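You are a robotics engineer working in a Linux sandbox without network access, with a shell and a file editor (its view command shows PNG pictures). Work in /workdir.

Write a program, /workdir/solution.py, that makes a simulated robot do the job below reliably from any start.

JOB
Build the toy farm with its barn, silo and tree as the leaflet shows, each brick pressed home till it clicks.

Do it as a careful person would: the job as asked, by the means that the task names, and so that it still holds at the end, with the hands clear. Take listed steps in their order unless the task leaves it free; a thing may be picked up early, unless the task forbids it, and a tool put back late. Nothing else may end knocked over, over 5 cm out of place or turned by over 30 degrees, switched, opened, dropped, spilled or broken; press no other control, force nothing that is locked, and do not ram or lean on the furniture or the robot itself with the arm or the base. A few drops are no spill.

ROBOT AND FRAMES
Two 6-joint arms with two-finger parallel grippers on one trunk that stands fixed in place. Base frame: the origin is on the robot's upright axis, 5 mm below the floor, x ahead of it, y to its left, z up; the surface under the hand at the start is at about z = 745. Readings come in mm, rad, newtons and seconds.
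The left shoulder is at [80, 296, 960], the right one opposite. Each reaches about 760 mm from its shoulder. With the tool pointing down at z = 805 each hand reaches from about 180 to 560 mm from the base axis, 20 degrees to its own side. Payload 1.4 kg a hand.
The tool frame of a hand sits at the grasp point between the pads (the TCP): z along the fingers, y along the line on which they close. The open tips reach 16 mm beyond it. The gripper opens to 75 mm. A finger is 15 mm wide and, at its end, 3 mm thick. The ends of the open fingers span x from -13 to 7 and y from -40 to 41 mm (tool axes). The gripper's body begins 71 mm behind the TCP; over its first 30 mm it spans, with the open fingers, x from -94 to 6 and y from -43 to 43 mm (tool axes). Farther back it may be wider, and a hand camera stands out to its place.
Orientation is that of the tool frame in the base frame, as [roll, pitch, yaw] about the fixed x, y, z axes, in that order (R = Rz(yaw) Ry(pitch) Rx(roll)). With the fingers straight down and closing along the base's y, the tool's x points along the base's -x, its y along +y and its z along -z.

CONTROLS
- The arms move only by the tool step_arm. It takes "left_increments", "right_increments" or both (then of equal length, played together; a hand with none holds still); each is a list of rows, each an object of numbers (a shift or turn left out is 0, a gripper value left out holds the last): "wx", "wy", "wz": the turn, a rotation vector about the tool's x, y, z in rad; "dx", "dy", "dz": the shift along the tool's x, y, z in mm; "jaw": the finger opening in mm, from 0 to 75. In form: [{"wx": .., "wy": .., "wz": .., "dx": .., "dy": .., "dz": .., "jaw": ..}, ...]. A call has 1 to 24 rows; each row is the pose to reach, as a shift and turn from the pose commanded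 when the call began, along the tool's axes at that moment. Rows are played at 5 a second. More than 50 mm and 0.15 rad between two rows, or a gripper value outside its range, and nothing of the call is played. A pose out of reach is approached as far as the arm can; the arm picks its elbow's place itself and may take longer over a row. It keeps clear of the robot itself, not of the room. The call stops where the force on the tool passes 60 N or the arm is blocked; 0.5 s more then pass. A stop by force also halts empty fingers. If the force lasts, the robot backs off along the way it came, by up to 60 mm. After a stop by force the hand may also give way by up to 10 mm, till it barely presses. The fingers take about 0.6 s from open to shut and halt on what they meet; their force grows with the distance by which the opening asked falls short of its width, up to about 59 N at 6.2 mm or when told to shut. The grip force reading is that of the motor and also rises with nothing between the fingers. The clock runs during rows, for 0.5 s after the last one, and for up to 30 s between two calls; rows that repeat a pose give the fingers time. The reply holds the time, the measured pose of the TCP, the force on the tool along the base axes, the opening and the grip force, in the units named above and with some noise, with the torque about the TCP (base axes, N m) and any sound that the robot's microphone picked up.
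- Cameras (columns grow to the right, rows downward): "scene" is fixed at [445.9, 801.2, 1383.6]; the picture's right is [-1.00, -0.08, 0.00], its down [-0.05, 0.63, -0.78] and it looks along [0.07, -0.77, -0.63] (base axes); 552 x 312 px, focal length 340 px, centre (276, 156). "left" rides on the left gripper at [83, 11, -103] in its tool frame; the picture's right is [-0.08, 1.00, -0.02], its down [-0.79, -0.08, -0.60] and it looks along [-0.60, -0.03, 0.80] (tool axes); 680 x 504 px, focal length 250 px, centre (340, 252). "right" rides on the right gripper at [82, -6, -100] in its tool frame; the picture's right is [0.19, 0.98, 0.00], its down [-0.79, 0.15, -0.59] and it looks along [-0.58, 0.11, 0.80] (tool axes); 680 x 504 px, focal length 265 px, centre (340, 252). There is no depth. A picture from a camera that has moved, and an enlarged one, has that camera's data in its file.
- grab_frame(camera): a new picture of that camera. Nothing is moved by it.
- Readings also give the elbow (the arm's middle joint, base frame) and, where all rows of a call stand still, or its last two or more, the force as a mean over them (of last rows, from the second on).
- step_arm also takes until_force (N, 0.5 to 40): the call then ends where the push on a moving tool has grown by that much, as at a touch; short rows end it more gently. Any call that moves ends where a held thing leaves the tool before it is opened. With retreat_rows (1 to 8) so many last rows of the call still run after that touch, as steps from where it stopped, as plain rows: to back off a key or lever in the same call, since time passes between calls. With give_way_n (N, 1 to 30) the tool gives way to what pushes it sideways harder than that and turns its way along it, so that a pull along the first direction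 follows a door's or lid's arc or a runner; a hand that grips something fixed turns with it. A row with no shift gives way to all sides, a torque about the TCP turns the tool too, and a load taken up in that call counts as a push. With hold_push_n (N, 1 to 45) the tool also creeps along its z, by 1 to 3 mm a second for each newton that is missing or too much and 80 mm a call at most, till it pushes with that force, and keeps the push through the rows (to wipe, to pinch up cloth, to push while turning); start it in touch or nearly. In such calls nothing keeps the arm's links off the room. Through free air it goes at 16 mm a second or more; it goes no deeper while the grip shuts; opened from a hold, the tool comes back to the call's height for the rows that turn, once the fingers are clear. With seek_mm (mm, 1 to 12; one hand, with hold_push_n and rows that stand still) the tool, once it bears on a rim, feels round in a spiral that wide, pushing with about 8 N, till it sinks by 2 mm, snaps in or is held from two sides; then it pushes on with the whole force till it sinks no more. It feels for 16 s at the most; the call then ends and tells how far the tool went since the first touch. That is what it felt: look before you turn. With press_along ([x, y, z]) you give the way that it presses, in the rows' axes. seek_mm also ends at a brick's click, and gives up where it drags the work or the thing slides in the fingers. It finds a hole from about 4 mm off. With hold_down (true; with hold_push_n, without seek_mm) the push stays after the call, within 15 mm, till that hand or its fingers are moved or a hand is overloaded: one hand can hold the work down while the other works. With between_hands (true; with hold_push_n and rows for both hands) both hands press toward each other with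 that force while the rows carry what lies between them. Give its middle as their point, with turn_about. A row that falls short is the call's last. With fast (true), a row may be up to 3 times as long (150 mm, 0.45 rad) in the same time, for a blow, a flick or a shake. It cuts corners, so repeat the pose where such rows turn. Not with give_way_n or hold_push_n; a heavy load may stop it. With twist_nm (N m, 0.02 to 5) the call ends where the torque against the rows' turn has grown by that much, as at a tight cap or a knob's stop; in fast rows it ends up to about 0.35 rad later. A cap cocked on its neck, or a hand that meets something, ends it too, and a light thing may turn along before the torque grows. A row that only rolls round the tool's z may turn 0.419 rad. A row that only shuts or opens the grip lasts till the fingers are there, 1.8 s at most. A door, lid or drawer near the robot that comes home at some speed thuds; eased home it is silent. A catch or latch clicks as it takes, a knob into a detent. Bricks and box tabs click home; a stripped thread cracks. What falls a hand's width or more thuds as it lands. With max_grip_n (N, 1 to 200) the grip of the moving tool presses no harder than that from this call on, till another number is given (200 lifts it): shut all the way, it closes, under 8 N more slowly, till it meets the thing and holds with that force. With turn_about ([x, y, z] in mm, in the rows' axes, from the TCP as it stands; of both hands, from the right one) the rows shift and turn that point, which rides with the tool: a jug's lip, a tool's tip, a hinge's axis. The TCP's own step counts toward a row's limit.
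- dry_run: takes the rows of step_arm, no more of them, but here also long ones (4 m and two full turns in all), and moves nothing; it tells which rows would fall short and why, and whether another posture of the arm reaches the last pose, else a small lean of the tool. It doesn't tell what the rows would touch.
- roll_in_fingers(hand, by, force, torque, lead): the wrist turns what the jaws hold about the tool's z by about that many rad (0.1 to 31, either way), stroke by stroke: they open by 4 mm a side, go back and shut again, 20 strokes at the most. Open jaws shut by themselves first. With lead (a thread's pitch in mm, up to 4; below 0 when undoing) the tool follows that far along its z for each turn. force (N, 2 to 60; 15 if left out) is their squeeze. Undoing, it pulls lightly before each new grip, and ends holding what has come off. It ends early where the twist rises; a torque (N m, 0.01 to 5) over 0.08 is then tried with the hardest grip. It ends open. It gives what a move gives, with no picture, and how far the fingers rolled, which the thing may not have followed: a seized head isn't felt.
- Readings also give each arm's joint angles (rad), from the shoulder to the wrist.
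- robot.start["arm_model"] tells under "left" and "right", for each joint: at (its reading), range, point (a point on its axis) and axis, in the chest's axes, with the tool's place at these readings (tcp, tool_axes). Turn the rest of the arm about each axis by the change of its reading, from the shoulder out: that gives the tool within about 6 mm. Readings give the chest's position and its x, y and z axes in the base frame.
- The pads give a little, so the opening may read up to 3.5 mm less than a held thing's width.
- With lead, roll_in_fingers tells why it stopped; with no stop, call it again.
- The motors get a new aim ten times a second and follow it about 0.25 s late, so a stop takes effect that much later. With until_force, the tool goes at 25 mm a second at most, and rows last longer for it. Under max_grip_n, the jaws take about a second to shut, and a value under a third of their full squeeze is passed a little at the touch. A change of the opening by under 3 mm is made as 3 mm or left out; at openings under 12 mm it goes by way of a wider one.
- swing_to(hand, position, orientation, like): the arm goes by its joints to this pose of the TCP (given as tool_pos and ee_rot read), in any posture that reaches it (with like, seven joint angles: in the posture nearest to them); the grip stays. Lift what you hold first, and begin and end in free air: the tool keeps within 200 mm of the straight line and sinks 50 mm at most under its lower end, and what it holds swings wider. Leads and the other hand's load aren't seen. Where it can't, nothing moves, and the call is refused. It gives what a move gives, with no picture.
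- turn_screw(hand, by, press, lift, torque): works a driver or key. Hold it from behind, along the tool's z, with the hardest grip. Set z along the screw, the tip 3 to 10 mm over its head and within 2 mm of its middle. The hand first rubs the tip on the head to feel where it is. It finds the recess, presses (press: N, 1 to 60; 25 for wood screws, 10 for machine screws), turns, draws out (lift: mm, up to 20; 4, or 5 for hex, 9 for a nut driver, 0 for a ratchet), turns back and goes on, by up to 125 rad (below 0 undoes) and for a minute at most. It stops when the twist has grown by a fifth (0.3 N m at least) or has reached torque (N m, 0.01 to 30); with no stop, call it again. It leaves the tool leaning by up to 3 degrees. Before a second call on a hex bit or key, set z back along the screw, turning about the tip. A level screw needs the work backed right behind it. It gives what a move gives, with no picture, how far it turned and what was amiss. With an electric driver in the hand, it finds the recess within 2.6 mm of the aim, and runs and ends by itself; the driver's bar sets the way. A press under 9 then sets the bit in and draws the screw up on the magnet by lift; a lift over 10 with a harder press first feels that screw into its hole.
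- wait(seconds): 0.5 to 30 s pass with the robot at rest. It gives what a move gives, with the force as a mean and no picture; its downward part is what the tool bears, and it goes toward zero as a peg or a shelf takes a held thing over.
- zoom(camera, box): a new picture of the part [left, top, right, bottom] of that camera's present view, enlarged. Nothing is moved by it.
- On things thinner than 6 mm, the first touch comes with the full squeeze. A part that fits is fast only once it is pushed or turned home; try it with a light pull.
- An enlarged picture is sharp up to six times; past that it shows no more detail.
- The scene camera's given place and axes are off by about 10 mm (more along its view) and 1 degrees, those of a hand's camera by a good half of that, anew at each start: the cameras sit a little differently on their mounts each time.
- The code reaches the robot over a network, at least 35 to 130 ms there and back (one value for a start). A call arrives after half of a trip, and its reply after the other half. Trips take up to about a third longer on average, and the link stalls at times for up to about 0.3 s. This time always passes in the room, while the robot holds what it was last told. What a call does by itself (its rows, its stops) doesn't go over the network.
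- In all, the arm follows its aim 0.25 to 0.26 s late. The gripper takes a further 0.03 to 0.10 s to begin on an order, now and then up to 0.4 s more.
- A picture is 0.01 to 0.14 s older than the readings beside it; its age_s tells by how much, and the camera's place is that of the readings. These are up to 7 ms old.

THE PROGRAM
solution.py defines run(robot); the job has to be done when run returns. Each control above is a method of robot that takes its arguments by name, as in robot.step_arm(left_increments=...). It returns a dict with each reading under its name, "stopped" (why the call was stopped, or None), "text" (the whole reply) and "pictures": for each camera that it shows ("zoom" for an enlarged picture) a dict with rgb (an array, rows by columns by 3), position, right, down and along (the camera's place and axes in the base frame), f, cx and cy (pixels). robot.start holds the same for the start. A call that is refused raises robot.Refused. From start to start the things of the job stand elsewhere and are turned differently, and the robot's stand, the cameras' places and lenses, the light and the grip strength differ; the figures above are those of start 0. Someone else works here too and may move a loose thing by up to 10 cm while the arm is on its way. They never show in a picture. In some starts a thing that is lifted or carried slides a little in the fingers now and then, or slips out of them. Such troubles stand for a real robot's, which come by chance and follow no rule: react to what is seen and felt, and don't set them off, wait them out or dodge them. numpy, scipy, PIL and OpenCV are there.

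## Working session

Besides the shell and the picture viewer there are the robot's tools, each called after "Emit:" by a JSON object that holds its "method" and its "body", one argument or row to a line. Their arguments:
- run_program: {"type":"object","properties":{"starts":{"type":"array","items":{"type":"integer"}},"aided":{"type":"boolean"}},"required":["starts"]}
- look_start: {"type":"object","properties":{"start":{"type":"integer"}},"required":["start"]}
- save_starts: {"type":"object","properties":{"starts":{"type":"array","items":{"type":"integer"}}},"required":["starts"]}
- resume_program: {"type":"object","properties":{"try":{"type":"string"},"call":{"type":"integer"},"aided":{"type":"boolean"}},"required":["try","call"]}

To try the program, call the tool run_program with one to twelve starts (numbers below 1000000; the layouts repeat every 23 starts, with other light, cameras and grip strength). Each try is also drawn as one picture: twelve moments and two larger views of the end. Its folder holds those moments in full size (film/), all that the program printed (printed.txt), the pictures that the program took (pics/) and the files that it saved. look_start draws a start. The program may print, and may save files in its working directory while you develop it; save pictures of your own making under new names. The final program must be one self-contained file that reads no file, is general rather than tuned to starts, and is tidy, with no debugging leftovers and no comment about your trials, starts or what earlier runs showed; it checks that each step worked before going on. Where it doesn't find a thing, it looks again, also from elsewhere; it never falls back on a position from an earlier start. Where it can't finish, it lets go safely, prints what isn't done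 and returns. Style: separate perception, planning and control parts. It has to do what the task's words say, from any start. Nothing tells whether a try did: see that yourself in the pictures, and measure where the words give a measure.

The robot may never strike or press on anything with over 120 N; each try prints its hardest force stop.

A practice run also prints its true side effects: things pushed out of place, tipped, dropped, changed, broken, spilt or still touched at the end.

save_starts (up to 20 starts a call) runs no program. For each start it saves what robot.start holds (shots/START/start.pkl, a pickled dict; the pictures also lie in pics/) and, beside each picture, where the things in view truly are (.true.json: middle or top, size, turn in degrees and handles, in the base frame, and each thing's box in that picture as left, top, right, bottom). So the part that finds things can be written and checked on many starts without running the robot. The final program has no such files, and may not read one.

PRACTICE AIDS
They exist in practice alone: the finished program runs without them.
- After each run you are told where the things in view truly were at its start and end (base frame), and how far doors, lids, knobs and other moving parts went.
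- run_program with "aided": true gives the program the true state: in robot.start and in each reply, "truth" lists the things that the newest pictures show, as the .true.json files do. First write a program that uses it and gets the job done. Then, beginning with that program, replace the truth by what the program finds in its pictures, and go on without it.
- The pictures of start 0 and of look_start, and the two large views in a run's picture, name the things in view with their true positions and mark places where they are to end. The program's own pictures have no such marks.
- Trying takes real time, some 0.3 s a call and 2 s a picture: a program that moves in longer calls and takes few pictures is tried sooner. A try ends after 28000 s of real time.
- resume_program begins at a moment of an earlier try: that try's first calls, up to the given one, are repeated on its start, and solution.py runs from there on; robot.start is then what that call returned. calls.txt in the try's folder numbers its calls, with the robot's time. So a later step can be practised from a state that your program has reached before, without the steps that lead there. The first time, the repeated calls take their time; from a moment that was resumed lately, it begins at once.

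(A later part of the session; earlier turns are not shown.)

```bash
cd /workdir && cat src/70_job.py
```

```text
# ======================================================================================
# The job: moving about and looking
# ======================================================================================

SURVEY_BOXES = [(155, 0, 525, 274), (0, 0, 370, 274), (310, 0, 680, 274)]
# Spots that the left hand's camera is pointed at, in rounds; the right one takes their mirror images.
SURVEY_SPOTS = [[(300, 250), (460, 300), (650, 250)], [(620, 450), (420, 520), (260, 480), (200, 330)], [(320, 40), (600, 40)]]
BASE_SPOTS = [(460, 0), (600, 0), (460, 200), (460, -200), (330, 0)]


def disc(point, radius):
    return point + radius * direction(np.arange(8) * np.pi / 4)


class Scout:
    """Takes the hands from place to place, one at a time, and keeps the scene up to date with their cameras."""

    def __init__(self, arms, scene):
        self.arms, self.scene, self.parked = arms, scene, set()

    def park(self, arm):
        if arm not in self.parked:
            side = np.sign(arm.linkage.foot[1])
            rest = hand_pose([290, side * 460, self.scene.table + 170], side * 0.6)
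            arm.follow(route(self.scene, arm, rest, FULLY_OPEN), FULLY_OPEN)
            self.parked.add(arm)

    def go(self, arm, grip, opening=None):
        """Takes a hand to a grip frame, once the other arm is out of the way."""
        for other in self.arms:
            if other is not arm:
                self.park(other)
        self.parked.discard(arm)
        arm.follow(route(self.scene, arm, grip, max(arm.opening, opening or 0)), opening)

    def go_to_see(self, arm, point, height, turn=0.0, tilt=10 * DEG):
        grip = vantage(self.scene, arm, np.array([*point[:2], self.scene.table]), height, turn, tilt)
        if grip is not None:
            self.go(arm, grip, None if arm.load else FULLY_OPEN)
        return grip is not None

    def nearest_arm(self, point):
        """The arm to look at a point with: the one that holds a piece, or else the nearer one."""
        return min(self.arms, key=lambda arm: (not arm.load, norm(point - arm.linkage.foot)))

    def find_base(self, arm):
        scene = self.scene
        spots = [] if scene.base is None else [scene.base[:2, 3]]
        for turn, spot in itertools.product((0, 0.8), spots + BASE_SPOTS):
            if self.go_to_see(arm, spot, 270, turn) and any(scene.sight_base(arm, arm.look(box=box)) for box in SURVEY_BOXES):
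                return
        raise Setback("the base plate was not found")

    def view_base(self, arm, height, turn=0.0, tilt=10 * DEG):
        """A close view in which the whole farm was found, or None."""
        scene = self.scene
        if self.go_to_see(arm, scene.base[:3, 3], height, turn, tilt):
            view = arm.look(apply(scene.base, list(itertools.product(*zip(scene.farm.low, scene.farm.high)))))
            if scene.sight_base(arm, view):
                return view
        return None

    def calibrate(self):
        """Learns the arms' errors from views of the base plate, and over again if it was moved meanwhile."""
        for arm in self.arms:
            spot = arm.linkage.foot * [0, 0.5, 0] + [430, 0, 0]
            if not any(self.go_to_see(arm, spot, 270, turn) and arm.find_mount() for turn in (0, 0.6, -0.6)):
                print(f"The {arm.side} camera does not show the fingers clearly; going by its given place.")
        for _ in range(3):
            self.scene.surveyor.start_afresh()
            for arm in self.arms[::-1]:
                self.find_base(arm)
                for height, turn, tilt in ((190, -60, 0), (200, 0, 30), (190, 60, 10), (180, 0, 0)):
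                    if not self.view_base(arm, height, turn * DEG, tilt * DEG):
                        self.find_base(arm)
            if self.view_base(self.arms[1], 200) and not self.scene.surveyor.surprised:
                return
            SHOW('CALIBRATE AGAIN')  #DBG

    def examine(self, arm, view, for_strays):
        """Notes the pieces in a view, and looks closer at each patch that has the colour of one that is still missing."""
        scene = self.scene
        scene.sight_pieces(view)
        for kind in filter(scene.tones.get, scene.missing() * for_strays):
            for point in scene.leads(view, kind):
                if kind in scene.missing():
                    SHOW('  lead', kind, point)  #DBG
                    scene.sight_stray(arm.look(disc(point, 25 + 1.5 * SHAPES[kind].radius)), kind, point)

    def survey(self, turn=0.0, height=290, for_strays=False):
        """Looks over the table until no piece is missing."""
        for number, spots in enumerate(SURVEY_SPOTS):
            for arm, (x, y) in itertools.product(self.arms[::1 if number % 2 else -1], spots):
                spot = x, y * np.sign(arm.linkage.foot[1])
                if self.scene.missing() and self.go_to_see(arm, spot, height, turn, 5 * DEG):
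                    for box in SURVEY_BOXES:
                        self.examine(arm, arm.look(box=box), for_strays)

    def inspect(self, point, radius=100, turn=0.0, for_strays=False):
        arm = self.nearest_arm(point)
        if self.go_to_see(arm, point, 90 + radius, turn) or self.go_to_see(arm, point, 290, turn):
            view = arm.look(disc(point, radius))
            if norm(point[:2] - self.scene.base[:2, 3]) < radius:
                self.scene.sight_base(arm, view)
            self.examine(arm, view, for_strays)

    def take_stock(self, wanted):
        """Makes the known pieces agree with what the design still needs, as far as looking can."""
        scene = self.scene
        if not len(scene.ground):
            self.survey()
            scene.mark_ground()
        for kind in SHAPES:
            for piece in scene.stock(kind)[0]:
                if scene.stock(kind)[1] > 0 and piece in scene.pieces and not piece.confirmed:
                    SHOW('SURPLUS', piece.kind, piece.middle)  #DBG
                    self.inspect(piece.middle)
            for piece in scene.stock(kind)[0]:
                piece.confirmed = scene.stock(kind)[1] > 0
        spots, scene.lost_at = scene.lost_at, []
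        for (radius, turn), spot in itertools.product(((150, 0), (110, 1.2), (110, -1.2)), spots):
            if scene.missing():
                SHOW('SEARCH', scene.missing(), spot)  #DBG
                self.inspect(spot, radius, turn, for_strays=True)
        for turn, height in ((0, 290), (0.9, 250), (-0.9, 250)):
            if looks(wanted) in scene.missing():
                self.survey(turn, height, for_strays=True)
        if looks(wanted) in scene.missing():
            raise Defeat(f"a {wanted} is missing")


# ======================================================================================
# The job: handling the pieces
# ======================================================================================

PRESS_FORCES = (12, 18, 24, 30, 38, 46)
TIPS = np.zeros(3)
# Heights above its seat at which a piece is seen to be home, and to ride on the studs' rims.
HOME, ON_RIMS = 1.2, 3.3


def studs_entered(shape, off):
    """Whether a piece that rests at this pose in its seat's frame has the studs in it."""
    height = off[2, 3] + 0.8 * max(norm(off[:2, 3]) - 0.45, 0)
    if lean_of(off) > 3 * DEG:
        height += lean_of(off) * shape.radius + 0.6
    return height < STUD_HEIGHT - 0.3


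class Handler:
    """The things that a hand does with a piece or with the base plate. Each raises a Setback if it fails."""

    def __init__(self, scene, scout, ear):
        self.scene, self.scout, self.ear = scene, scout, ear
        self.press_again = False

    @property
    def all_home(self):
        return not self.press_again and not self.ear.open_joints

    def approach(self, arm, piece, grasp):
        """Goes to above a piece and makes sure that it still lies as planned, with room for the fingers."""
        scene, planned, opening = self.scene, piece.place, grasp.opening()
        self.scout.go(arm, raised(planned @ grasp.grip, grasp.hover), opening)
        view = arm.look(disc(piece.middle, piece.shape.radius + 45))
        scene.sight_pieces(view)
        if piece in scene.pieces:
            scene.sight_piece(arm, view, piece)
        gap = pose_gap(planned, piece.place)
        turn = wrap(gap[5], piece.shape.period)
        piece.place = piece.place @ flat_pose(0, 0, 0, turn - gap[5])
        SHOW('  approach', piece in scene.pieces, gap[:3], turn / DEG)  #DBG
        if piece not in scene.pieces or norm(gap[:2]) > 10 or abs(turn) > 8 * DEG:
            raise Setback(f"the {piece.kind} is not where it was")
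        if hand_clearance(scene, arm, [piece.place @ grasp.grip], opening, ignore=[piece]) < -2:
            raise Setback(f"there is no room to take the {piece.kind}")

    def pick(self, arm, piece, grasp):
        shape = piece.shape
        SHOW('PICK', piece.kind, arm.side, piece.middle, 'tilt', grasp.tilt / DEG, 'width', grasp.width)  #DBG
        self.approach(arm, piece, grasp)
        arm.settle(raised(piece.place @ grasp.grip, 22), grasp.room / 4.5, 5, 3)
        arm.move(raised(piece.place @ grasp.grip, 1.5 if shape.height > PLATE_HEIGHT else 3))
        if not self.scene.sight_piece(arm, arm.look(apply(piece.place, shape.outline)), piece):
            raise Setback(f"the {piece.kind} is not between the fingers")
        arm.settle(piece.place @ grasp.grip, 1.8, 1.5 if shape.height > PLATE_HEIGHT else 0.8)
        arm.ease(0)
        SHOW('  gripped', arm.opening, TW(inverse(arm.grip) @ piece.place @ grasp.grip))  #DBG
        if not grasp.fits(arm.opening):
            self.scene.forget(piece)
            self.let_go(arm, grasp.opening())
            raise Setback(f"the fingers did not close squarely on the {piece.kind}")
        self.scene.pieces.remove(piece)
        arm.load = Load(piece, grasp, between_pads(shape, inverse(arm.grip) @ piece.place))
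        arm.move(raised(arm.grip, 15))

    def check_load(self, arm, also=np.empty((0, 3))):
        """A view of the held piece and of some other points, or None if the piece is not seen to sit well in the fingers."""
        piece = arm.load.piece
        if arm.empty:
            raise Setback(f"the {piece.kind} has slipped out of the fingers")
        view = arm.take_picture(arm.frame_around(np.vstack([apply(arm.carried, piece.shape.outline), also])))
        return view if arm.load.grasp.fits(arm.opening) and self.scene.sight_load(arm, view) else None

    def let_go(self, arm, opening):
        arm.ease()
        arm.ease(opening)
        arm.load = None

    def put_down(self, arm, place):
        """Sets the held piece on the table. Unless it is known to stand there, it has to be looked for again."""
        scene, load, piece = self.scene, arm.load, arm.load.piece
        SHOW('PUT', load.piece.kind, place[:3, 3], 'lean', lean_of(place) / DEG)  #DBG
        self.scout.go(arm, raised(place @ inverse(load.in_hand), 15 + piece.stray * piece.shape.radius / 2))
        sure = self.check_load(arm)
        grip = place @ inverse(load.in_hand)
        if hand_clearance(scene, arm, [grip], load.grasp.width) < 0:
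            sure, grip = False, raised(place @ load.grasp.grip, 2)
        arm.push([raised(grip, height) for height in (14, 8, 3, 0, -1, -1)], [0, 0, 0, 1, 2, 2], load.in_hand[:3, 3])
        SHOW('  put z', arm.carried[2, 3] - place[2, 3], 'lean', lean_of(arm.carried) / DEG, bool(sure))  #DBG
        if sure and arm.carried[2, 3] > place[2, 3] + 5:
            raise Setback(f"something lies where the {piece.kind} was to go")
        piece.place = flat_pose(*arm.carried[:2, 3], scene.table, yaw_of(arm.carried))
        self.let_go(arm, load.grasp.opening() if sure else FULLY_OPEN)
        scene.pieces.append(piece)
        if piece.stray or not sure:
            scene.forget(piece)
        arm.move(raised(arm.grip, 30))

    def drag(self, piece, arm, first, last):
        """Draws a piece across the table under the shut fingers."""
        SHOW('DRAG', piece.kind, arm.side, piece.middle, last[:3, 3] - first[:3, 3], first[:3, 2])  #DBG
        self.scout.go(arm, raised(first, DRAG_HOVER), 0)
        arm.push([raised(first, height) for height in (14, 7, 2, -2, -3)], [0, 0, 0, 2, 3], TIPS)
        SHOW('  drag contact', TW(pose_gap(first, arm.grip)), arm.force)  #DBG
        shift = last[:3, 3] - first[:3, 3]
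        grips = shifted(raised(first, -3), np.linspace(0, shift, int(norm(shift) / 10) + 2))
        arm.push(grips, [3] * len(grips), TIPS)
        SHOW('  drag end', TW(pose_gap(last, arm.grip)), arm.force)  #DBG
        self.scene.lost_at.append(piece.middle)
        piece.place = shifted(piece.place, (arm.grip[:3, 3] - first[:3, 3]) * [1, 1, 0])
        arm.ease()
        arm.move(raised(arm.grip, DRAG_HOVER))
        self.scout.inspect(piece.middle)

    def shift_base(self, arm, grip, shift):
        """Slides the base plate over the table, holding it by its studs."""
        scene = self.scene
        planned = scene.base
        SHOW('SHIFT BASE', arm.side, shift, TW(grip))  #DBG
        self.scout.go(arm, raised(planned @ grip, 20), STUD_GRIP + 4)
        if not scene.sight_base(arm, arm.look(disc((planned @ grip)[:3, 3], 70))) or not about_same(planned, scene.base):
            raise BaseMoved()
        arm.settle(raised(scene.base @ grip, 6), 1.0, 1.5)
        arm.push([scene.base @ grip] * 2, [1, 2], TIPS)
        SHOW('  base contact', TW(pose_gap(scene.base @ grip, arm.grip)))  #DBG
        arm.set_fingers(0)
        start = arm.grip
        grips = shifted(start, np.linspace(0, shift, int(norm(shift) / 10) + 2))
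        try:
            arm.push([*grips, grips[-1]], [1] * (len(grips) + 1), TIPS)
        finally:
            SHOW('  base end', arm.opening, TW(pose_gap(grips[-1], arm.grip)))  #DBG
            self.let_go(arm, STUD_GRIP + 4)
            scene.surveyor.plate_may_have_moved((arm.grip - start)[:3, 3] * [1, 1, 0])
            scene.base = scene.surveyor.base
        arm.move(raised(arm.grip, HOVER))
        self.scout.find_base(arm)
        SHOW('  base left', TW(pose_gap(scene.base, shifted(planned, shift))))  #DBG

    def sight_seat(self, arm, seat, learn=False):
        """Looks at the held piece and the plate together, and gives the piece's pose in its seat's frame."""
        scene = self.scene
        before = scene.base
        view = self.check_load(arm, disc(apply(before, seat[:3, 3] * [0.75, 0.75, 0]), 58))
        if not view:
            raise Setback(f"the {arm.load.piece.kind} has slipped in the fingers")
        if not scene.sight_base(arm, view, learn, before) or not about_same(before, scene.base):
            raise BaseMoved()
        return inverse(scene.base @ seat) @ arm.carried

    def grip_over(self, arm, seat, height, aside=0.0):
        return self.scene.base @ shifted(seat, UP * height + aside) @ inverse(arm.load.in_hand)

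    def set_on_studs(self, arm, seat, aside, nudge):
        """Lines the piece up just over its studs, lowers it, and gives its pose in its seat's frame."""
        scene, load = self.scene, arm.load
        arm.settle(self.grip_over(arm, seat, 7.5, 1.5 * aside), 2.0, 1.8)
        for within in (0.3, 0.4, 0.5, 0.6):
            off = self.sight_seat(arm, seat)
            SHOW('  aligned', np.round(TW(off), 2).tolist())  #DBG
            gap, foot = off[2, 3] - STUD_HEIGHT, load.in_hand[:3, 3]
            if studs_entered(load.piece.shape, raised(off, 0.3)):
                break
            if lean_of(off) > 2.5 * DEG or gap > 9:
                arm.settle(self.grip_over(arm, seat, 8, 2.5 * aside), 1.5, 1.8)
                continue
            if gap < 1:
                arm.hop(2.5 - gap)
                gap = 2.5
            leeway = aside * max(0.0, gap * arm.slant(foot) @ scene.base[:3, :3] @ aside)
            if arm.line_up(self.grip_over(arm, seat, STUD_HEIGHT, leeway + nudge), foot, load.piece.shape.radius, within):
                break
        load.on_studs, self.ear.clicked = True, False
        self.ear.count(1)
        scene.surveyor.plate_may_have_moved()
        arm.land(self.grip_over(arm, seat, STUD_HEIGHT, nudge), foot, 7)
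        off = self.sight_seat(arm, seat)
        SHOW('  touch', load.piece.kind, np.round(TW(off), 2).tolist(), arm.force)  #DBG
        return off

    def press_held(self, arm, seat, height, insist):
        """Presses the piece down harder and harder, keeping it square. Tells whether it has gone past the studs' rims."""
        for force in PRESS_FORCES:
            if height < HOME and (self.ear.clicked or force > 30):
                break
            square = pose(self.grip_over(arm, seat, 0), arm.grip[:3, 3])
            arm.push([square] * 2, [force - 2, force], arm.load.in_hand[:3, 3])
            if self.ear.clicked or force >= 30:
                height = self.sight_seat(arm, seat)[2, 3]
                SHOW('  press' if self.ear.clicked else '  pressed so far', force, np.round(TW(inverse(self.scene.base @ seat) @ arm.carried), 2).tolist(), arm.force)  #DBG
                if force >= 30 and height > ON_RIMS and not insist:
                    return False
        self.press_again = height > HOME
        return True

    def attach(self, arm, seat):
        """Carries the held piece to its seat, presses it onto the studs and lets go."""
        load = arm.load
        aside, nudge = away_from_neighbours(self.scene, load.step), np.zeros(3)
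        SHOW('PLACE', load.step, arm.side, aside)  #DBG
        load.tries += 1
        self.scout.go(arm, self.grip_over(arm, seat, SEAT_HOVER if norm(aside) else 18, 4 * aside))
        self.sight_seat(arm, seat, learn=True)
        SHOW('  hover', TW(inverse(self.scene.base @ seat) @ arm.carried))  #DBG
        if norm(aside):
            arm.settle(self.grip_over(arm, seat, 26, 4 * aside), 2.5, 3)
            arm.move(self.grip_over(arm, seat, 8, 4 * aside))
        for count in range(5):
            off = self.set_on_studs(arm, seat, aside, nudge)
            if (studs_entered(load.piece.shape, off) or not self.ear.open_joints) and self.press_held(arm, seat, off[2, 3], count > 2):
                return self.leave_on_studs(arm)
            SHOW('  missed')  #DBG
            load.on_studs, nudge = False, -0.35 * unit(seat[:3, :2] @ off[:2, 3])
            self.ear.count(-1)
            arm.ease()
            arm.hop(2.5)
        raise Setback(f"the {load.step} does not go onto its studs")

    def leave_on_studs(self, arm):
        scene, load = self.scene, arm.load
        before = arm.grip  #DBG
        arm.release(load.grasp.opening(TIGHT_ROOM), load.in_hand[:3, 3])
        SHOW('  released', TW(pose_gap(before, arm.grip)), arm.opening)  #DBG
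        if arm.opening < load.grasp.width + 2:
            arm.set_fingers(load.grasp.opening(TIGHT_ROOM))
        arm.load, scene.last_piece = None, load.piece
        scene.set_built(scene.built + [load.step])
        self.press_again |= load.step in TOP_PIECES
        arm.move(raised(arm.grip, 35))

    def sight_built(self, arm, step):
        """The pose of a piece of the farm in its seat's frame, or None if it is not seen there."""
        scene = self.scene
        view = arm.look(np.vstack([apply(scene.base @ step.seat, step.shape.outline),
                                   disc(apply(scene.base, step.seat[:3, 3] * [0.75, 0.75, 0]), 58)]))
        before = scene.base
        if not scene.sight_base(arm, view, False, before) or not about_same(before, scene.base):
            raise BaseMoved()
        fit = scene.fit_built(view, step)
        SHOW('  last built', fit.outline, fit.studs, np.round(TW(inverse(scene.base @ step.seat) @ fit.place), 2).tolist())  #DBG
        return inverse(scene.base @ step.seat) @ fit.place if fit.score > 0.4 else None

    def press_at(self, arm, top, edge):
        """Presses with an edge of the shut fingertips in a grip frame: firmly, and harder while a click is still owed."""
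        arm.ease(0)
        arm.settle(raised(top, 5), 1.5, 2)
        self.scene.surveyor.plate_may_have_moved()
        arm.land(top, edge, 7)
        for force in PRESS_FORCES:
            if force < 30 or self.ear.open_joints:
                arm.push([pose(top, arm.grip[:3, 3])] * 2, [force - 2, force], edge)
                SHOW('  tip press', force, arm.force, TW(pose_gap(top, arm.grip)))  #DBG
        arm.ease()
        arm.move(raised(arm.grip, 24))

    def press_with_fingertips(self, step):
        """Presses a piece of the farm home, with all that lies under it, if its top can be got at.

        A click between two calls goes unheard, so a piece that sits flush and bears the hardest press is home too.
        """
        scene, ear, off = self.scene, self.ear, None
        for point, flush in zip(apply(step.seat, press_points(step.shape)), (0.4, 0.7, 1.0)):
            plan = plan_press(scene, self.scout.arms, point)
            if not plan:
                continue
            arm, grip, edge = plan
            SHOW('TIP PRESS', step, arm.side, point, lean_of(grip) / DEG, 'open', ear.open_joints)  #DBG
            self.scout.go(arm, raised(scene.base @ grip, 24), 40)
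            off = self.sight_built(arm, step)
            if step is scene.built[-1] and ear.open_joints and (off is None or norm(off[:2, 3]) > 2.5):
                scene.unbuild_last(off)
                ear.count(-1)
                self.press_again = False
                raise Setback(f"the {step} is not on its studs")
            off = pose() if off is None else off
            ear.count(off[2, 3] > 1.5 * HOME and not ear.open_joints)
            self.press_at(arm, raised(scene.base @ grip, max(off[2, 3], 0)), edge)
            if off[2, 3] < flush and not ear.clicked:
                ear.note("click")
            if not ear.open_joints or off[2, 3] < flush:
                return
        if off is not None:
            raise Setback(f"the {step} did not click")

    def press_home(self):
        """Presses on the top pieces, the newest first, till all that was loose has clicked."""
        for step in self.scene.built[::-1]:
            self.press_with_fingertips(step)
            if not self.ear.open_joints:
                break
        self.ear.open_joints, self.press_again = 0, False


# ======================================================================================
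# The job: what to do next
# ======================================================================================


class Builder:
    """Works through the design, and finds back to a safe state after each setback."""

    def __init__(self, robot):
        ear = Ear()
        self.arms = [Arm(robot, side, ear) for side in ("left", "right")]
        self.scene = Scene([arm.calibration for arm in self.arms])
        self.scout = Scout(self.arms, self.scene)
        self.handler = Handler(self.scene, self.scout, ear)
        self.site = None

    def ferry(self, piece, onward, keep_clear):
        plan = plan_ferry(self.scene, piece, takings(self.scene, self.arms, piece), onward, keep_clear)
        if plan:
            arm, grasp, place = plan
            self.handler.pick(arm, piece, grasp)
            self.handler.put_down(arm, place)
        return bool(plan)

    def drag(self, piece):
        self.scout.inspect(piece.middle, turn=0.7 * piece.stray)
        if piece not in self.scene.pieces:
            raise Setback(f"the {piece.kind} is not where it was")
        plan = plan_drag(self.scene, self.arms, piece)
        if plan:
            self.handler.drag(piece, *plan)
        return bool(plan)

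    def bring_nearer(self, pieces, onward, keep_clear):
        """Moves one of the pieces to where it is of more use, or else one that hems them in."""
        pieces = sorted(pieces, key=lambda piece: norm(piece.middle - self.scout.nearest_arm(piece.middle).linkage.foot))
        if not (any(self.ferry(piece, onward, keep_clear) for piece in pieces) or any(map(self.drag, pieces))
                or any(self.ferry(other, {}, keep_clear) or self.drag(other) for other in neighbours(self.scene, pieces))):
            self.scene.forget(pieces[0])
            raise Setback(f"the {pieces[0].kind} cannot be reached")

    def prepare_site(self):
        """Does the next thing toward a base plate on which the arms reach every seat."""
        scene = self.scene
        shift = plan_base_shift(scene, self.arms)
        plan = norm(shift) and plan_base_grip(scene, self.arms, shift)
        if pieces_in_way(scene, shift):
            self.bring_nearer(pieces_in_way(scene, shift), {}, swept_by_base(scene, shift))
        elif plan:
            self.handler.shift_base(*plan, shift)
        else:
            self.site = scene.base

    def put_aside(self, arm, onward):
        scene, load = self.scene, arm.load
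        load.piece.place = arm.carried
        plan = plan_ferry(scene, load.piece, {(arm, load.grasp): 0}, onward, swept_by_base(scene, 0))
        if not plan:
            raise Setback(f"there is no room to put the {load.piece.kind} down")
        self.handler.put_down(arm, plan[2])

    def deliver(self, arm, step):
        """Attaches the held piece if that can be done, or else puts it down."""
        load = arm.load
        seats = seatings(self.scene, self.arms, step) if load.step is step else {}
        if (arm, load.grasp) in seats and load.tries < 2:
            self.handler.attach(arm, seats[arm, load.grasp][1])
        else:
            self.put_aside(arm, costs_of(seats))

    def advance(self, step):
        """Does the next thing that a step needs."""
        scene = self.scene
        for arm in self.arms:
            if arm.load:
                return self.deliver(arm, step)
        if not self.handler.all_home:
            return self.handler.press_home()
        self.scout.take_stock(step.kind)
        strays = [piece for piece in scene.pieces if piece.stray]
        if strays:
            return self.bring_nearer(strays, {}, swept_by_base(scene, 0))
        if self.site is None or not about_same(self.site, scene.base):
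            return self.prepare_site()
        seats = seatings(scene, self.arms, step)
        if not seats:
            self.site = None
            raise Setback(f"no hand can get at the seat of the {step}")
        plan = plan_fetch(scene, self.arms, seats, scene.candidates(step.kind))
        if not plan:
            return self.bring_nearer(scene.candidates(step.kind), costs_of(seats), swept_by_base(scene, 0))
        piece, arm, grasp, seat = plan
        self.handler.pick(arm, piece, grasp)
        arm.load.step = step
        return self.handler.attach(arm, seat)

    def recover(self, setback):
        """Gets the hands into free air, and looks at what the setback may have changed."""
        scene = self.scene
        for arm in self.arms:
            if arm in self.scout.parked:
                continue
            scene.mishaps.append(arm.grip)
            if arm.load and arm.load.on_studs:
                self.handler.leave_on_studs(arm)
            arm.ease()
            if arm.load and arm.empty:
                SHOW('DROPPED', arm.load.piece.kind, arm.carried[:3, 3] - UP * scene.table, inverse(scene.base) @ arm.carried[:, 3])  #DBG
                scene.lost_at.append(np.r_[arm.carried[:2, 3], scene.table])
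                arm.load = None
            arm.move(raised(arm.grip, HOVER))
            if isinstance(setback, BaseMoved):
                self.scout.find_base(arm)
            elif arm.load:
                self.scout.inspect(np.r_[arm.carried[:2, 3], scene.table])

    def persist(self, action, done, patience):
        """Repeats an action until something is done, recovering from setbacks on the way."""
        trouble = None
        for _ in range(patience):
            CHECK(self)  #DBG
            try:
                if trouble:
                    self.recover(trouble)
                    trouble = None
                if not done():
                    action()
            except Setback as setback:
                SHOW('SETBACK', setback)  #DBG
                print(f"Setback: {setback}.")
                trouble = setback
            if done() and not trouble:
                return
        raise Defeat(trouble or "there was no headway")

    def build(self):
        scene = self.scene
        self.persist(self.scout.calibrate, lambda: scene.base is not None, 4)
        for step in DESIGN:
            self.persist(lambda: self.advance(step), lambda: step in scene.built and self.handler.all_home, 24)
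            scene.mishaps.clear()

    def withdraw(self):
        """Puts down what is still held, and takes the hands clear."""
        for arm in sorted(self.arms, key=lambda arm: not arm.load):
            if arm.load:
                self.put_aside(arm, {})
            self.scout.park(arm)

    def finish(self):
        self.persist(self.withdraw, lambda: len(self.scout.parked) == len(self.arms), 6)


def run(robot):
    builder = Builder(robot)
    for stage in (builder.build, builder.finish):
        try:
            stage()
        except Defeat as defeat:
            print(f"Giving up: {defeat}.")
    left = builder.scene.to_build
    print(f"Not built: {', '.join(map(str, left))}." if left else "The farm is built.")
```

```bash
cd /workdir && cat src/45_scene.py src/50_control.py
```

```text
# ======================================================================================
# Perception: what lies where
# ======================================================================================


@dataclass(eq=False)
class Piece:
    """A loose piece, where it was last seen, and how light it looked against the table each time.

    A stray is one that does not stand upright on the table.
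    """
    kind: str
    place: np.ndarray
    lightness: list
    confirmed: bool = False
    stray: bool = False

    @property
    def shape(self):
        return SHAPES[self.kind]

    @property
    def middle(self):
        return apply(self.place, UP * self.shape.height / 2)


def looks(kind):
    """White and grey rounds can only be told apart side by side."""
    return "white round" if kind == "grey round" else kind


def lightness_of(top, sides, table):
    return np.log((top + 5).sum() * (sides + 5).sum() ** 2) / 3 - np.log((table + 5).sum())


def name_piece(shape, colours):
    """The kind that a form and its colours make, or None if the set has no such piece."""
    top, sides, table = (colour + 5 for colour in colours)
    red, green, blue = np.log(top * sides) / 2
    warmth, table_warmth = red - blue, np.log(table[0] / table[2])
    if shape is ROUND:
        brown = lightness_of(*colours) + 0.1 * table_warmth - warmth < -0.68
        return "blue round" if warmth < -0.2 else "brown round" if brown else "white round"
    if shape is SQUARE:
        return "green brick" if green > red else "yellow brick" if green - blue > red - green else None
    kind, right = {WALL: ("red brick", red - green > 0.25), BEAM: ("green beam", green > red),
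                   SLOPE: ("grey slope", -0.2 < red - green < 0.4), LOFT: ("white plate", warmth < 0.6),
                   TILE: ("white tile", top.min() > table.min() * 1.2 and warmth < 0.6)}[shape]
    return kind if right else None


class Ear:
    """Counts the joints between pieces that have yet to click. A click closes one, and a pop opens one again."""

    def __init__(self):
        self.open_joints, self.clicked = 0, False

    def count(self, change):
        self.open_joints = max(0, self.open_joints + change)

    def note(self, sound):
        self.count(1 if sound == "pop" else -1)
        self.clicked |= sound == "click"

    def listen(self, text):
        for sound in re.findall(r"\b(click|pop)\b", text.lower()):
            self.note(sound)


class Scene:
    """The base plate with what is built on it, the loose pieces, and where pieces went missing or a hand had trouble."""

    def __init__(self, calibrations):
        self.surveyor = Surveyor(calibrations)
        self.pieces, self.lost_at, self.mishaps, self.last_piece = [], [], [], None
        self.base, self.ground = None, np.empty((0, 2))
        self.tones, self.table_colour = {looks(kind): [] for kind in SHAPES}, np.full(3, 128.0)
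        self.set_built([])

    @property
    def table(self):
        return self.surveyor.base[2, 3]

    @property
    def to_build(self):
        return [step for step in DESIGN if step not in self.built]

    def set_built(self, steps):
        parts = [(step.shape, step.seat) for step in steps]
        self.built, self.farm = steps, Model([(BASE, pose())] + parts)
        self.buildings = Model(parts) if parts else None

    def unbuild_last(self, offset):
        """Counts the last piece as a loose one again; it lies at an offset from its seat, or is lost."""
        piece, seat = self.last_piece, self.base @ self.built[-1].seat
        self.set_built(self.built[:-1])
        piece.place = seat if offset is None else seat @ offset
        self.pieces.append(piece)
        if offset is None:
            self.forget(piece)

    def fit_built(self, view, step):
        """How a piece of the farm really sits, in a view in which the plate has been found."""
        others = Model([(BASE, pose())] + [(other.shape, other.seat) for other in self.built if other is not step])

        def shown(points):
            return ~others.hides(*(apply(inverse(self.base), part) for part in (points, view.eye)))

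        return refit(view, MODELS[step.shape], self.base @ step.seat, [0.3, 0.3, 3, DEG, DEG, DEG], 6, shown=shown)

    def behind_farm(self, points, eye, studs=True):
        return self.farm.hides(*(apply(inverse(self.base), part) for part in (points, eye)), studs, slack=-0.7)

    def shown_in(self, view):
        return lambda points: ~self.behind_farm(points, view.eye)

    def stock(self, kind):
        """The known pieces that look like a kind, and how many more they are than the design still needs."""
        pieces = [piece for piece in self.pieces if piece.kind == looks(kind)]
        return pieces, len(pieces) - sum(looks(step.kind) == looks(kind) for step in self.to_build)

    def missing(self):
        return [kind for kind in self.tones if self.stock(kind)[1] < 0]

    def candidates(self, kind):
        """The pieces of a kind. White and grey differ little, so the darkest pale round counts as the grey one."""
        pieces = sorted(self.stock(kind)[0], key=lambda piece: np.mean(piece.lightness))
        return {"grey round": pieces[:1], "white round": pieces[1:]}.get(kind, pieces)

    def sight_base(self, arm, view, learn=True, guess=None):
        """Looks for the base plate in a view, first where it was. Tells whether it was found."""
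        fit = None
        if self.base is not None:
            guess = self.surveyor.base if guess is None else guess
            fit = refit(view, self.farm, guess, FREE, 5, (0,), (0,))
            if fit.score < 0.8:
                wider = refit(view, self.farm, guess, FREE, 9, np.arange(-6, 7, 1.5) * DEG, (0, -5, 5))
                fit = max(fit, wider, key=lambda option: option.score)
            fit = on_right_studs(view, self.farm, fit)
        if fit is None or fit.studs < 0.45 or fit.outline < 0.45 or fit.share < 0.12:
            SHOW('  base refit weak', fit and (fit.outline, fit.studs, fit.share))  #DBG
            fit = find_base(view, self.farm, self.surveyor.base)
        if fit is None:
            return False
        DBG('base', place=fit.place, outline=fit.outline, studs=fit.studs, share=fit.share, built=len(self.built))  #DBG
        seen = inverse(arm.grip) @ fit.place
        if learn and not self.surveyor.add_plate(arm, seen):
            return False
        view.camera = arm.grip @ arm.mount
        self.base = arm.grip @ seen
        return True

    def sight_load(self, arm, view):
        """Finds how the piece sits in the fingers, then leaves it and the hand out of the view."""
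        load, shape = arm.load, arm.load.piece.shape
        fit = find_held(view, shape, arm.grip, arm.opening, load.in_hand, self.shown_in(view))
        DBG('fit', kind=load.piece.kind, place=fit.place, expected=arm.carried, stage='hand')  #DBG
        SHOW('  in hand', fit.outline, fit.studs, TW(inverse(arm.grip) @ fit.place @ inverse(load.in_hand)))  #DBG
        if fit.score > 0.35:
            load.in_hand = inverse(arm.grip) @ fit.place
        view.cover(apply(arm.carried, shape.outline))
        view.cover_hand(arm.grip, arm.opening)
        return fit.score > 0.35

    def sight_piece(self, arm, view, piece):
        """Finds a known piece in a close view, and learns from its height. Tells whether it is there."""
        if piece.stray and self.behind_farm(apply(piece.place, piece.shape.skin), view.eye).mean() > 0.7:
            return True
        spread, turns = (AS_IT_LAY, (0,)) if piece.stray else (NEAR_TABLE, SMALL_TURNS)
        fit = refit(view, MODELS[piece.shape], piece.place, spread, 6, turns, shown=self.shown_in(view))
        DBG('fit', kind=piece.kind, place=fit.place, expected=piece.place, stage='low')  #DBG
        SHOW('  close look', fit.outline, fit.studs, TW(pose_gap(piece.place, fit.place)), 'z', fit.place[2, 3] - self.table)  #DBG
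        if max(fit.score, fit.outline * piece.stray - 0.1) < 0.4:
            self.forget(piece)
            return False
        seen = inverse(arm.grip) @ fit.place
        if not piece.stray:
            self.surveyor.add_piece(arm, seen)
        piece.place = arm.grip @ seen
        return True

    def sight_pieces(self, view):
        """Brings the list of the pieces that stand on the table up to date with a view."""
        view = view.without([apply(self.base @ seat, shape.outline) for shape, seat in self.farm.parts])
        unseen = list(self.pieces)
        for shape, fit in find_shapes(view, self.table):
            colours = colours_of(view, shape, fit.place)
            kind = name_piece(shape, colours)
            DBG('colour', kind=kind, place=fit.place, colours=colours, form=(shape.columns, shape.rows, shape.form))  #DBG
            near = [piece for piece in unseen if norm(piece.middle[:2] - fit.place[:2, 3]) < 20]
            unseen = [piece for piece in unseen if piece not in near]
            if not kind or not in_full_view(view, shape, fit.place) or any(piece.stray for piece in near):
                continue
            found = next((piece for piece in near if piece.kind == kind), None)
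            if not found:
                found = Piece(kind, fit.place, [])
                SHOW('  new', found.kind, found.middle, yaw_of(found.place) / DEG, fit.outline, fit.studs, [p.kind for p in near])  #DBG
                self.pieces = [piece for piece in self.pieces if piece not in near] + [found]
            found.place = fit.place
            found.lightness.append(lightness_of(*colours))
            self.tones[kind] = self.tones[kind][-10:] + list(tone(np.array(colours[:2])) - tone(colours[2]))
        for piece in unseen:
            if in_full_view(view, piece.shape, piece.place):
                fit = refit(view, MODELS[piece.shape], piece.place, AS_IT_LAY if piece.stray else ON_TABLE, 8)
                if convincing(piece.shape, fit) or fit.outline > (0.6 if piece.stray else 0.8):
                    piece.place = fit.place
                else:
                    SHOW('  gone', piece.kind, piece.middle, fit.outline, fit.studs)  #DBG
                    self.forget(piece)

    def likeness(self, view, kind):
        """For each pixel, from 0 to 1, how much more it looks like a kind of piece than like what should be there."""
        clear = view.clear > 0
        plate = view.region(apply(self.base, BASE.outline), 1) & clear
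        table = np.median(view.image[clear & ~plate], 0) if (clear & ~plate).mean() > 0.1 else self.table_colour
        tones = tone(view.image) - tone(table)
        strange = tone_gap(tones, tone(np.outer((1, 0.8, 0.64), table)) - tone(table))
        things = [(step.kind, self.base @ step.seat) for step in self.built] + [(piece.kind, piece.place) for piece in self.pieces]
        regions = [(view.region(apply(place, SHAPES[name].outline), 1), self.tones[looks(name)]) for name, place in things]
        for region, samples in regions + ([(plate, [np.median(tones[plate], 0)])] if plate.any() else []):
            strange[region] = np.minimum(strange[region], tone_gap(tones[region], samples))
        self.table_colour = table
        return (clear * strange / (strange + tone_gap(tones, self.tones[kind]) + 1e-6)).astype(np.float32)

    def leads(self, view, kind):
        """The points of the table in front of which a view shows the likeliest patches of a kind's colour."""
        scale = view.pixels_per_mm(view.on_level(np.array([view.clear.shape[::-1]]) / 2, self.table)[0])
        points = view.on_level(patches(self.likeness(view, kind), SHAPES[kind], scale), self.table)
        steep = norm(points[:, :2] - view.eye[:2]) < 1.6 * (view.eye[2] - self.table)
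        return points[steep & (inside_by(self.ground, points) > -150)][:2]

    def sight_stray(self, view, kind, point):
        """Looks for a piece that lies in any way, on the table or on the farm, in the line of sight to a point."""
        shape, pixel = SHAPES[kind], view.project(point)
        tops = [(apply(self.base @ seat, UP * part.top), part.radius + 15) for part, seat in self.farm.parts]
        levels = {round(top[2]) for top, reach in tops if norm(view.on_level(pixel[None], top[2] + 10) - top - 10 * UP) < reach}

        def unrest(place):
            points = apply(place, np.vstack([shape.skin, shape.studs]))
            over = min(points[:, 2].min() - self.table, self.farm.distance(apply(inverse(self.base), points)).min())
            return max(-over, min(over, abs(self.clearance(points, np.full(len(points), -2)))))

        place = find_fallen(view, self.likeness(view, kind), shape, pixel, [self.table, *levels], self.shown_in(view), unrest)
        if place is not None:
            stray = lean_of(place) > 3 * DEG or place[2, 3] > self.table + 3
            self.pieces.append(Piece(kind, place, [lightness_of(*colours_of(view, shape, place))], stray=stray))

    def forget(self, piece):
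        self.pieces.remove(piece)
        self.lost_at.append(piece.middle)

    def mark_ground(self):
        """Remembers that the table reaches at least as far as the things that lie on it."""
        feet = [apply(piece.place, piece.shape.corners) for piece in self.pieces] + [apply(self.base, BASE.corners)]
        points = np.vstack([self.ground] + [foot[:, :2] for foot in feet])
        self.ground = points[ConvexHull(points).vertices]

    def clearance(self, points, margins, ignore=()):
        """By how much the points keep more than their margins from the farm and the loose pieces, up to 20 mm."""
        least = 20.0
        things = [(MODELS[piece.shape], piece.place, 2.0) for piece in self.pieces if piece not in ignore]
        farm = self.buildings if BASE in ignore else self.farm
        if self.base is not None and farm:
            things.append((farm, self.base, 0.0))
        for model, place, doubt in things:
            local = apply(inverse(place), points)
            near = np.maximum(model.low - local, local - model.high).max(1) - margins - doubt < least
            if near.any():
                least = min(least, (model.distance(local[near]) - margins[near]).min() - doubt)
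        return least


# ======================================================================================
# Control
# ======================================================================================

JOINT_STIFFNESS = np.array([80e3, 80e3, 80e3, 10e3, 10e3, 10e3])
# The links bend too, which the readings do not show.
LINK_STIFFNESS = np.array([1000e3, 1000e3, 770e3, 260e3, 100e3, 100e3])
LONGEST_LEAD = 0.225
JOINT_FRICTION = np.array([4.5, 17, 6.5, 6.5, 6, 7]) / 1000
FINE_JOINTS = [1, 3, 4, 5]
SHOULDER = np.eye(6)[1]
WRIST_LEVERS = np.array([0, 0, 0, 260, 195])
READING_NOISE = np.array([0.15] * 3 + [1.5e-3] * 3 + [0.7e-3] * 6)
ROW_SHIFT, ROW_TURN, CALL_ROWS = 48.0, 0.145, 24
FULLY_OPEN = 75.0


class Setback(Exception):
    """A step did not work, but may be tried again."""


class BaseMoved(Setback):
    def __init__(self):
        super().__init__("the base plate is not where it was")


class Defeat(Exception):
    """The job cannot be finished."""


@dataclass
class Load:
    """A piece between the fingers, the grasp that took it, its pose in the grip frame, and the step it is for."""
    piece: Piece
    grasp: "Grasp"
    in_hand: np.ndarray
    step: Step = None
    tries: int = 0
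    on_studs: bool = False


class Arm:
    """One arm with its hand and camera.

    The joints are springs with friction, so each is sent past its goal by the friction that
    the readings have shown, and by the bend that a wanted force needs.
    """

    def __init__(self, robot, side, ear):
        self.robot, self.side, self.ear = robot, side, ear
        self.linkage = Linkage(robot.start, side)
        self.calibration = Calibration(self.linkage)
        self.friction = JOINT_FRICTION.copy()
        self.droop, self.slack, self.flex = np.zeros((3, 6))
        self.angles = self.load = None
        self._read(robot.start)
        self.lens = robot.start["pictures"][side]
        camera = pose(np.stack([self.lens[axis] for axis in ("right", "down", "along")], 1), self.lens["position"])
        self.mount = twist_pose(pose_twist(inverse(self.linkage.forward(self.angles)) @ camera))
        self.relax()

    @property
    def grip(self):
        return self.calibration.grip(self.angles - self.flex, self.slack)

    @property
    def carried(self):
        """The pose of the piece in the hand."""
        return self.grip @ self.load.in_hand

    @property
    def empty(self):
        return self.opening < 2.5

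    def _call(self, control, **arguments):
        try:
            reply = getattr(self.robot, control)(**arguments)
        except self.robot.Refused as refusal:
            raise Setback(f"the {self.side} arm was refused: {refusal}") from refusal
        self.ear.listen(reply["text"])
        return reply

    def _read(self, reply):
        def reading(name):
            return np.array(reply[f"{self.side}_{name}"], float)

        coarse = reading("joint angles")[JOINTS]
        grip = pose(Rotation.from_euler("xyz", reading("ee_rot")).as_matrix(), reading("tool_pos")) @ inverse(TO_TOOL)
        levers = np.vstack([self.linkage.levers(coarse), np.eye(6)]) / READING_NOISE[:, None]
        missed = np.r_[pose_gap(self.linkage.forward(coarse), grip), np.zeros(6)] / READING_NOISE
        angles = coarse + np.linalg.lstsq(levers, missed, rcond=None)[0]
        if self.angles is not None:
            self.slack = (self.slack + (angles - self.angles) / 0.002).clip(-1, 1)
        self.angles, self.opening, self.force = angles, float(reading("opening")), reading("ft_force")

    def relax(self):
        """Makes the pose in which the arm stands its commanded pose."""
        self.aim, self.flex = self.angles - self.flex + self.droop, np.zeros(6)
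        tool = self.linkage.forward(self.aim) @ TO_TOOL
        for _ in range(3):
            reply = self._call("swing_to", hand=self.side, position=tool[:3, 3].tolist(),
                               orientation=Rotation.from_matrix(tool[:3, :3]).as_euler("xyz").tolist())
            self._read(reply)
            if not reply["stopped"]:
                break

    def _in_rows(self, start, end):
        """The way between two sets of angles, in steps that each fit into a row."""
        for count in itertools.count(2):
            path = np.linspace(start, end, count)
            tools = self.linkage.forward(path) @ TO_TOOL
            gaps = np.array([pose_gap(*pair) for pair in zip(tools, tools[1:])])
            if norm(gaps[:, :3]).max() < ROW_SHIFT and norm(gaps[:, 3:]).max() < ROW_TURN:
                return list(path[1:])

    def _play(self, aims, jaw=None, jaw_row=0):
        """Sends the joints through a list of commanded angles."""
        path = [self.aim]
        for aim in self.linkage.within_limits(aims):
            path += self._in_rows(path[-1], aim)
        for first in range(0, len(path) - 1, CALL_ROWS):
            part = np.array(path[first:first + CALL_ROWS + 1])
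            origin, *tools = self.linkage.forward(part) @ TO_TOOL
            rows = [dict(zip(("dx", "dy", "dz", "wx", "wy", "wz"), pose_twist(inverse(origin) @ tool).tolist()))
                    for tool in tools]
            if jaw is not None:
                rows[jaw_row]["jaw"] = float(jaw)
            reply = self._call("step_arm", **{f"{self.side}_increments": rows})
            self._read(reply)
            self.aim = part[-1]
            if reply["stopped"] or "out of reach" in reply["text"]:
                self.relax()
                raise Setback(f"the {self.side} arm did not get there: {reply['stopped'] or 'out of reach'}")

    def follow(self, path, jaw=None, decided=False):
        """Moves through joint angles in free air, and learns from how the joints come to rest."""
        steps = np.diff(np.vstack([self.angles, path]), axis=0)
        senses = np.sign(steps) if decided else (steps / 0.002).clip(-1, 1)
        before = self.angles
        self._play(path + self.droop + self.friction * senses, jaw)
        sense = np.where(decided & (senses[-1] == 0), np.sign(self.angles - before), senses[-1])
        telling = (np.abs(sense) == 1) & ((self.angles - before) * sense > 0.002)
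        surprise = telling * (self.aim - self.angles - self.droop - self.friction * sense).clip(-0.008, 0.008)
        self.droop = self.droop + 0.25 * surprise
        self.friction = (self.friction + 0.12 * surprise * sense).clip(0.5 * JOINT_FRICTION, 2 * JOINT_FRICTION)

    def line_to(self, grip, stride=15.0):
        """Joint angles along the straight way to a grip frame, slowing toward its end."""
        start = self.grip
        gap = pose_gap(start, grip)
        count = int(max(norm(gap[:3]) / stride, norm(gap[3:]) / 0.1)) + 1
        shares = 1 - np.linspace(1, 0, count + 1)[1:] ** 1.4
        grips = [pose(rotation(gap[3:] * share) @ start[:3, :3], start[:3, 3] + gap[:3] * share) for share in shares]
        return self.calibration.angles(np.array(grips), self.angles, self.slack)

    def move(self, grip, jaw=None):
        self.follow(self.line_to(grip), jaw)

    def settle(self, grip, level, upright, tries=6):
        """Moves until the readings are within so many mm of a grip frame, sideways and in height."""
        for _ in range(tries):
            gap = pose_gap(self.grip, grip)
            SHOW('    settle', TW(gap), self.friction * 1000, self.droop * 1000)  #DBG
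            if norm(gap[:2]) < level and abs(gap[2]) < upright and norm(gap[3:]) < level * DEG:
                break
            self.move(grip)

    def _effects(self, point):
        """For each joint, how a point of the hand shifts and how the hand's heading turns, per rad."""
        levers = self.calibration.levers(self.angles)
        return np.c_[levers[:3].T + np.cross(levers[3:].T, self.grip[:3, :3] @ point), levers[5]]

    def _to_land(self, grip, point):
        """The turns of the shoulder and the wrist that bring a point of the hand, and its heading, to a grip frame."""
        wanted = np.r_[apply(grip, point) - apply(self.grip, point), pose_gap(self.grip, grip)[5]]
        turns = np.zeros(6)
        turns[FINE_JOINTS] = np.linalg.solve(self._effects(point)[FINE_JOINTS].T, wanted)
        return turns

    def slant(self, point):
        """How a point of the hand moves for each mm that the shoulder lowers it."""
        shift = SHOULDER @ self._effects(point)[:, :3]
        return shift / -shift[2]

    def line_up(self, grip, point, radius, within, tries=12):
        """Trims the wrist till the shoulder alone can land a load of some radius. Tells whether it already could.

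        A joint that is left alone is held by its friction, so this is finer than any move of the whole arm.
        """
        urge = np.zeros(6)
        for count in range(tries):
            turns, before = self._to_land(grip, point), self.angles
            amiss = np.abs(turns) * np.r_[WRIST_LEVERS, radius] > within + 0.02 * count
            SHOW('    line up', np.round(turns * np.r_[0, 400, WRIST_LEVERS[2:], radius], 2).tolist(), self.angles * 1000 % 100, self.friction * 1000, self.droop * 1000)  #DBG
            if not amiss.any():
                break
            self.follow([before + (turns + urge * np.sign(turns)) * amiss], decided=True)
            urge = (urge + 0.0015) * amiss * (np.abs(self.angles - before) < 0.0006)
        return count == 0

    def land(self, grip, point, force):
        """Lowers the hand onto what lies at a grip frame, and leans on it lightly. The wrist stays still if it can."""
        wrist = self._to_land(grip, point)
        wrist = wrist * (np.abs(wrist) * np.r_[WRIST_LEVERS, 0] > 0.6)
        turns = np.array([wrist + self._to_land(raised(grip, -depth), point) * SHOULDER for depth in (2.5, 4, 4, 4, 4)])
        torques = np.outer((0, 0, 0.4, 1, 1), self._torques(self.angles, apply(self.grip, point), force))
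        self._lean(self.angles + turns, np.sign(turns), torques)

    def hop(self, height):
        """Lifts the hand a little by the shoulder alone."""
        self.follow([self.angles + self._to_land(raised(self.grip, height), np.zeros(3)) * SHOULDER])

    def _torques(self, angles, point, force):
        """The joints' torques that press down at a point with a force, or with as much as they can."""
        torques = -self.linkage.levers(self.calibration.true_angles(angles), point)[2]
        return torques * min(force, LONGEST_LEAD / np.abs(torques / JOINT_STIFFNESS).max())

    def _lean(self, path, senses, torques):
        flexes = torques / LINK_STIFFNESS
        self.flex = flexes[-1]
        self._play(path + self.droop + self.friction * senses + flexes + torques / JOINT_STIFFNESS)

    def push(self, grips, forces, point):
        """Goes through grip frames and presses down with a force in each, at a point of the grip frame."""
        path = self.calibration.angles(np.array(grips), self.angles - self.flex, self.slack)
        torques = np.array([self._torques(angles, apply(grip, point), force)
                            for angles, grip, force in zip(path, grips, forces)])
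        steps = np.diff(np.vstack([self.angles, path + torques / LINK_STIFFNESS]), axis=0)
        self._lean(path, (steps / 0.002).clip(-1, 1), torques)

    def _gently_to(self, aim):
        """Commanded angles that change the push by a few newtons a row."""
        return np.linspace(self.aim, aim, int(np.abs(aim - self.aim).max() / 0.03) + 2)[1:]

    def _at_rest(self):
        return self.angles - self.flex + self.droop - 0.5 * self.friction * (self.flex / 0.002).clip(-1, 1)

    def ease(self, jaw=None):
        """Takes all push off the joints, and sets the fingers."""
        rest, self.flex = self._at_rest(), np.zeros(6)
        self._play(self._gently_to(rest), jaw)

    def release(self, jaw, point):
        """Opens the fingers just as the push at a point fades, so that they never pull at what they have pressed on."""
        free = self.angles - self.flex
        torques = self._torques(free, apply(self.grip, point), 7) * self.flex.any()
        flex = torques / LINK_STIFFNESS
        light = free + self.droop + flex + torques / JOINT_STIFFNESS - self.friction * (flex / 0.002).clip(-1, 1)
        rest, self.flex = self._at_rest(), np.zeros(6)
        self._play([*self._gently_to(light), light, rest], jaw, -1)

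    def set_fingers(self, jaw):
        self._play([self.aim], jaw)

    def frame_around(self, points, border=14):
        """The part of the camera's picture that holds the points."""
        local = apply(inverse(self.grip @ self.mount), points)
        size = np.array(self.lens["rgb"].shape[1::-1])
        pixels = local[:, :2] / local[:, 2:].clip(20) * self.lens["f"] + [self.lens["cx"], self.lens["cy"]]
        low, high = (pixels.min(0) - border).clip(0, size), (pixels.max(0) + border).clip(0, size)
        half = size / 2 * np.clip(((high - low) / size).max(), 0.27, 0.8)
        middle = ((low + high) / 2).clip(half, size - half)
        return np.r_[middle - half, middle + half]

    def take_picture(self, box):
        picture = self._call("zoom", camera=self.side, box=[float(edge) for edge in box])["pictures"]["zoom"]
        DBG('pic', side=self.side, pic=picture, q=self.angles, slack=self.slack, camera=self.grip @ self.mount, grip=self.grip, opening=self.opening)  #DBG
        return View(picture, self.grip @ self.mount)

    def look(self, points=None, box=None):
        """A view of some points, or of a part of the camera's picture, with the hand and its load left out."""
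        view = self.take_picture(self.frame_around(points) if box is None else box)
        view.cover_hand(self.grip, self.opening)
        if self.load:
            view.cover(apply(self.carried, self.load.piece.shape.outline), 4)
        return view

    def find_mount(self):
        """Works out from the sight of the open fingers where the camera really sits on the hand."""
        self.ease(FULLY_OPEN)
        view = self.take_picture(self.frame_around(apply(self.grip, [[0, -75, -8], [0, 75, -8]])))
        view.camera = inverse(TO_TOOL) @ self.mount
        fit = find_fingers(view, self.opening)
        if fit.outline > 0.55:
            self.mount = inverse(fit.place) @ view.camera
        DBG('mount', side=self.side, fit=fit.outline, place=fit.place, mount=self.mount)  #DBG
        return fit.outline > 0.55
```

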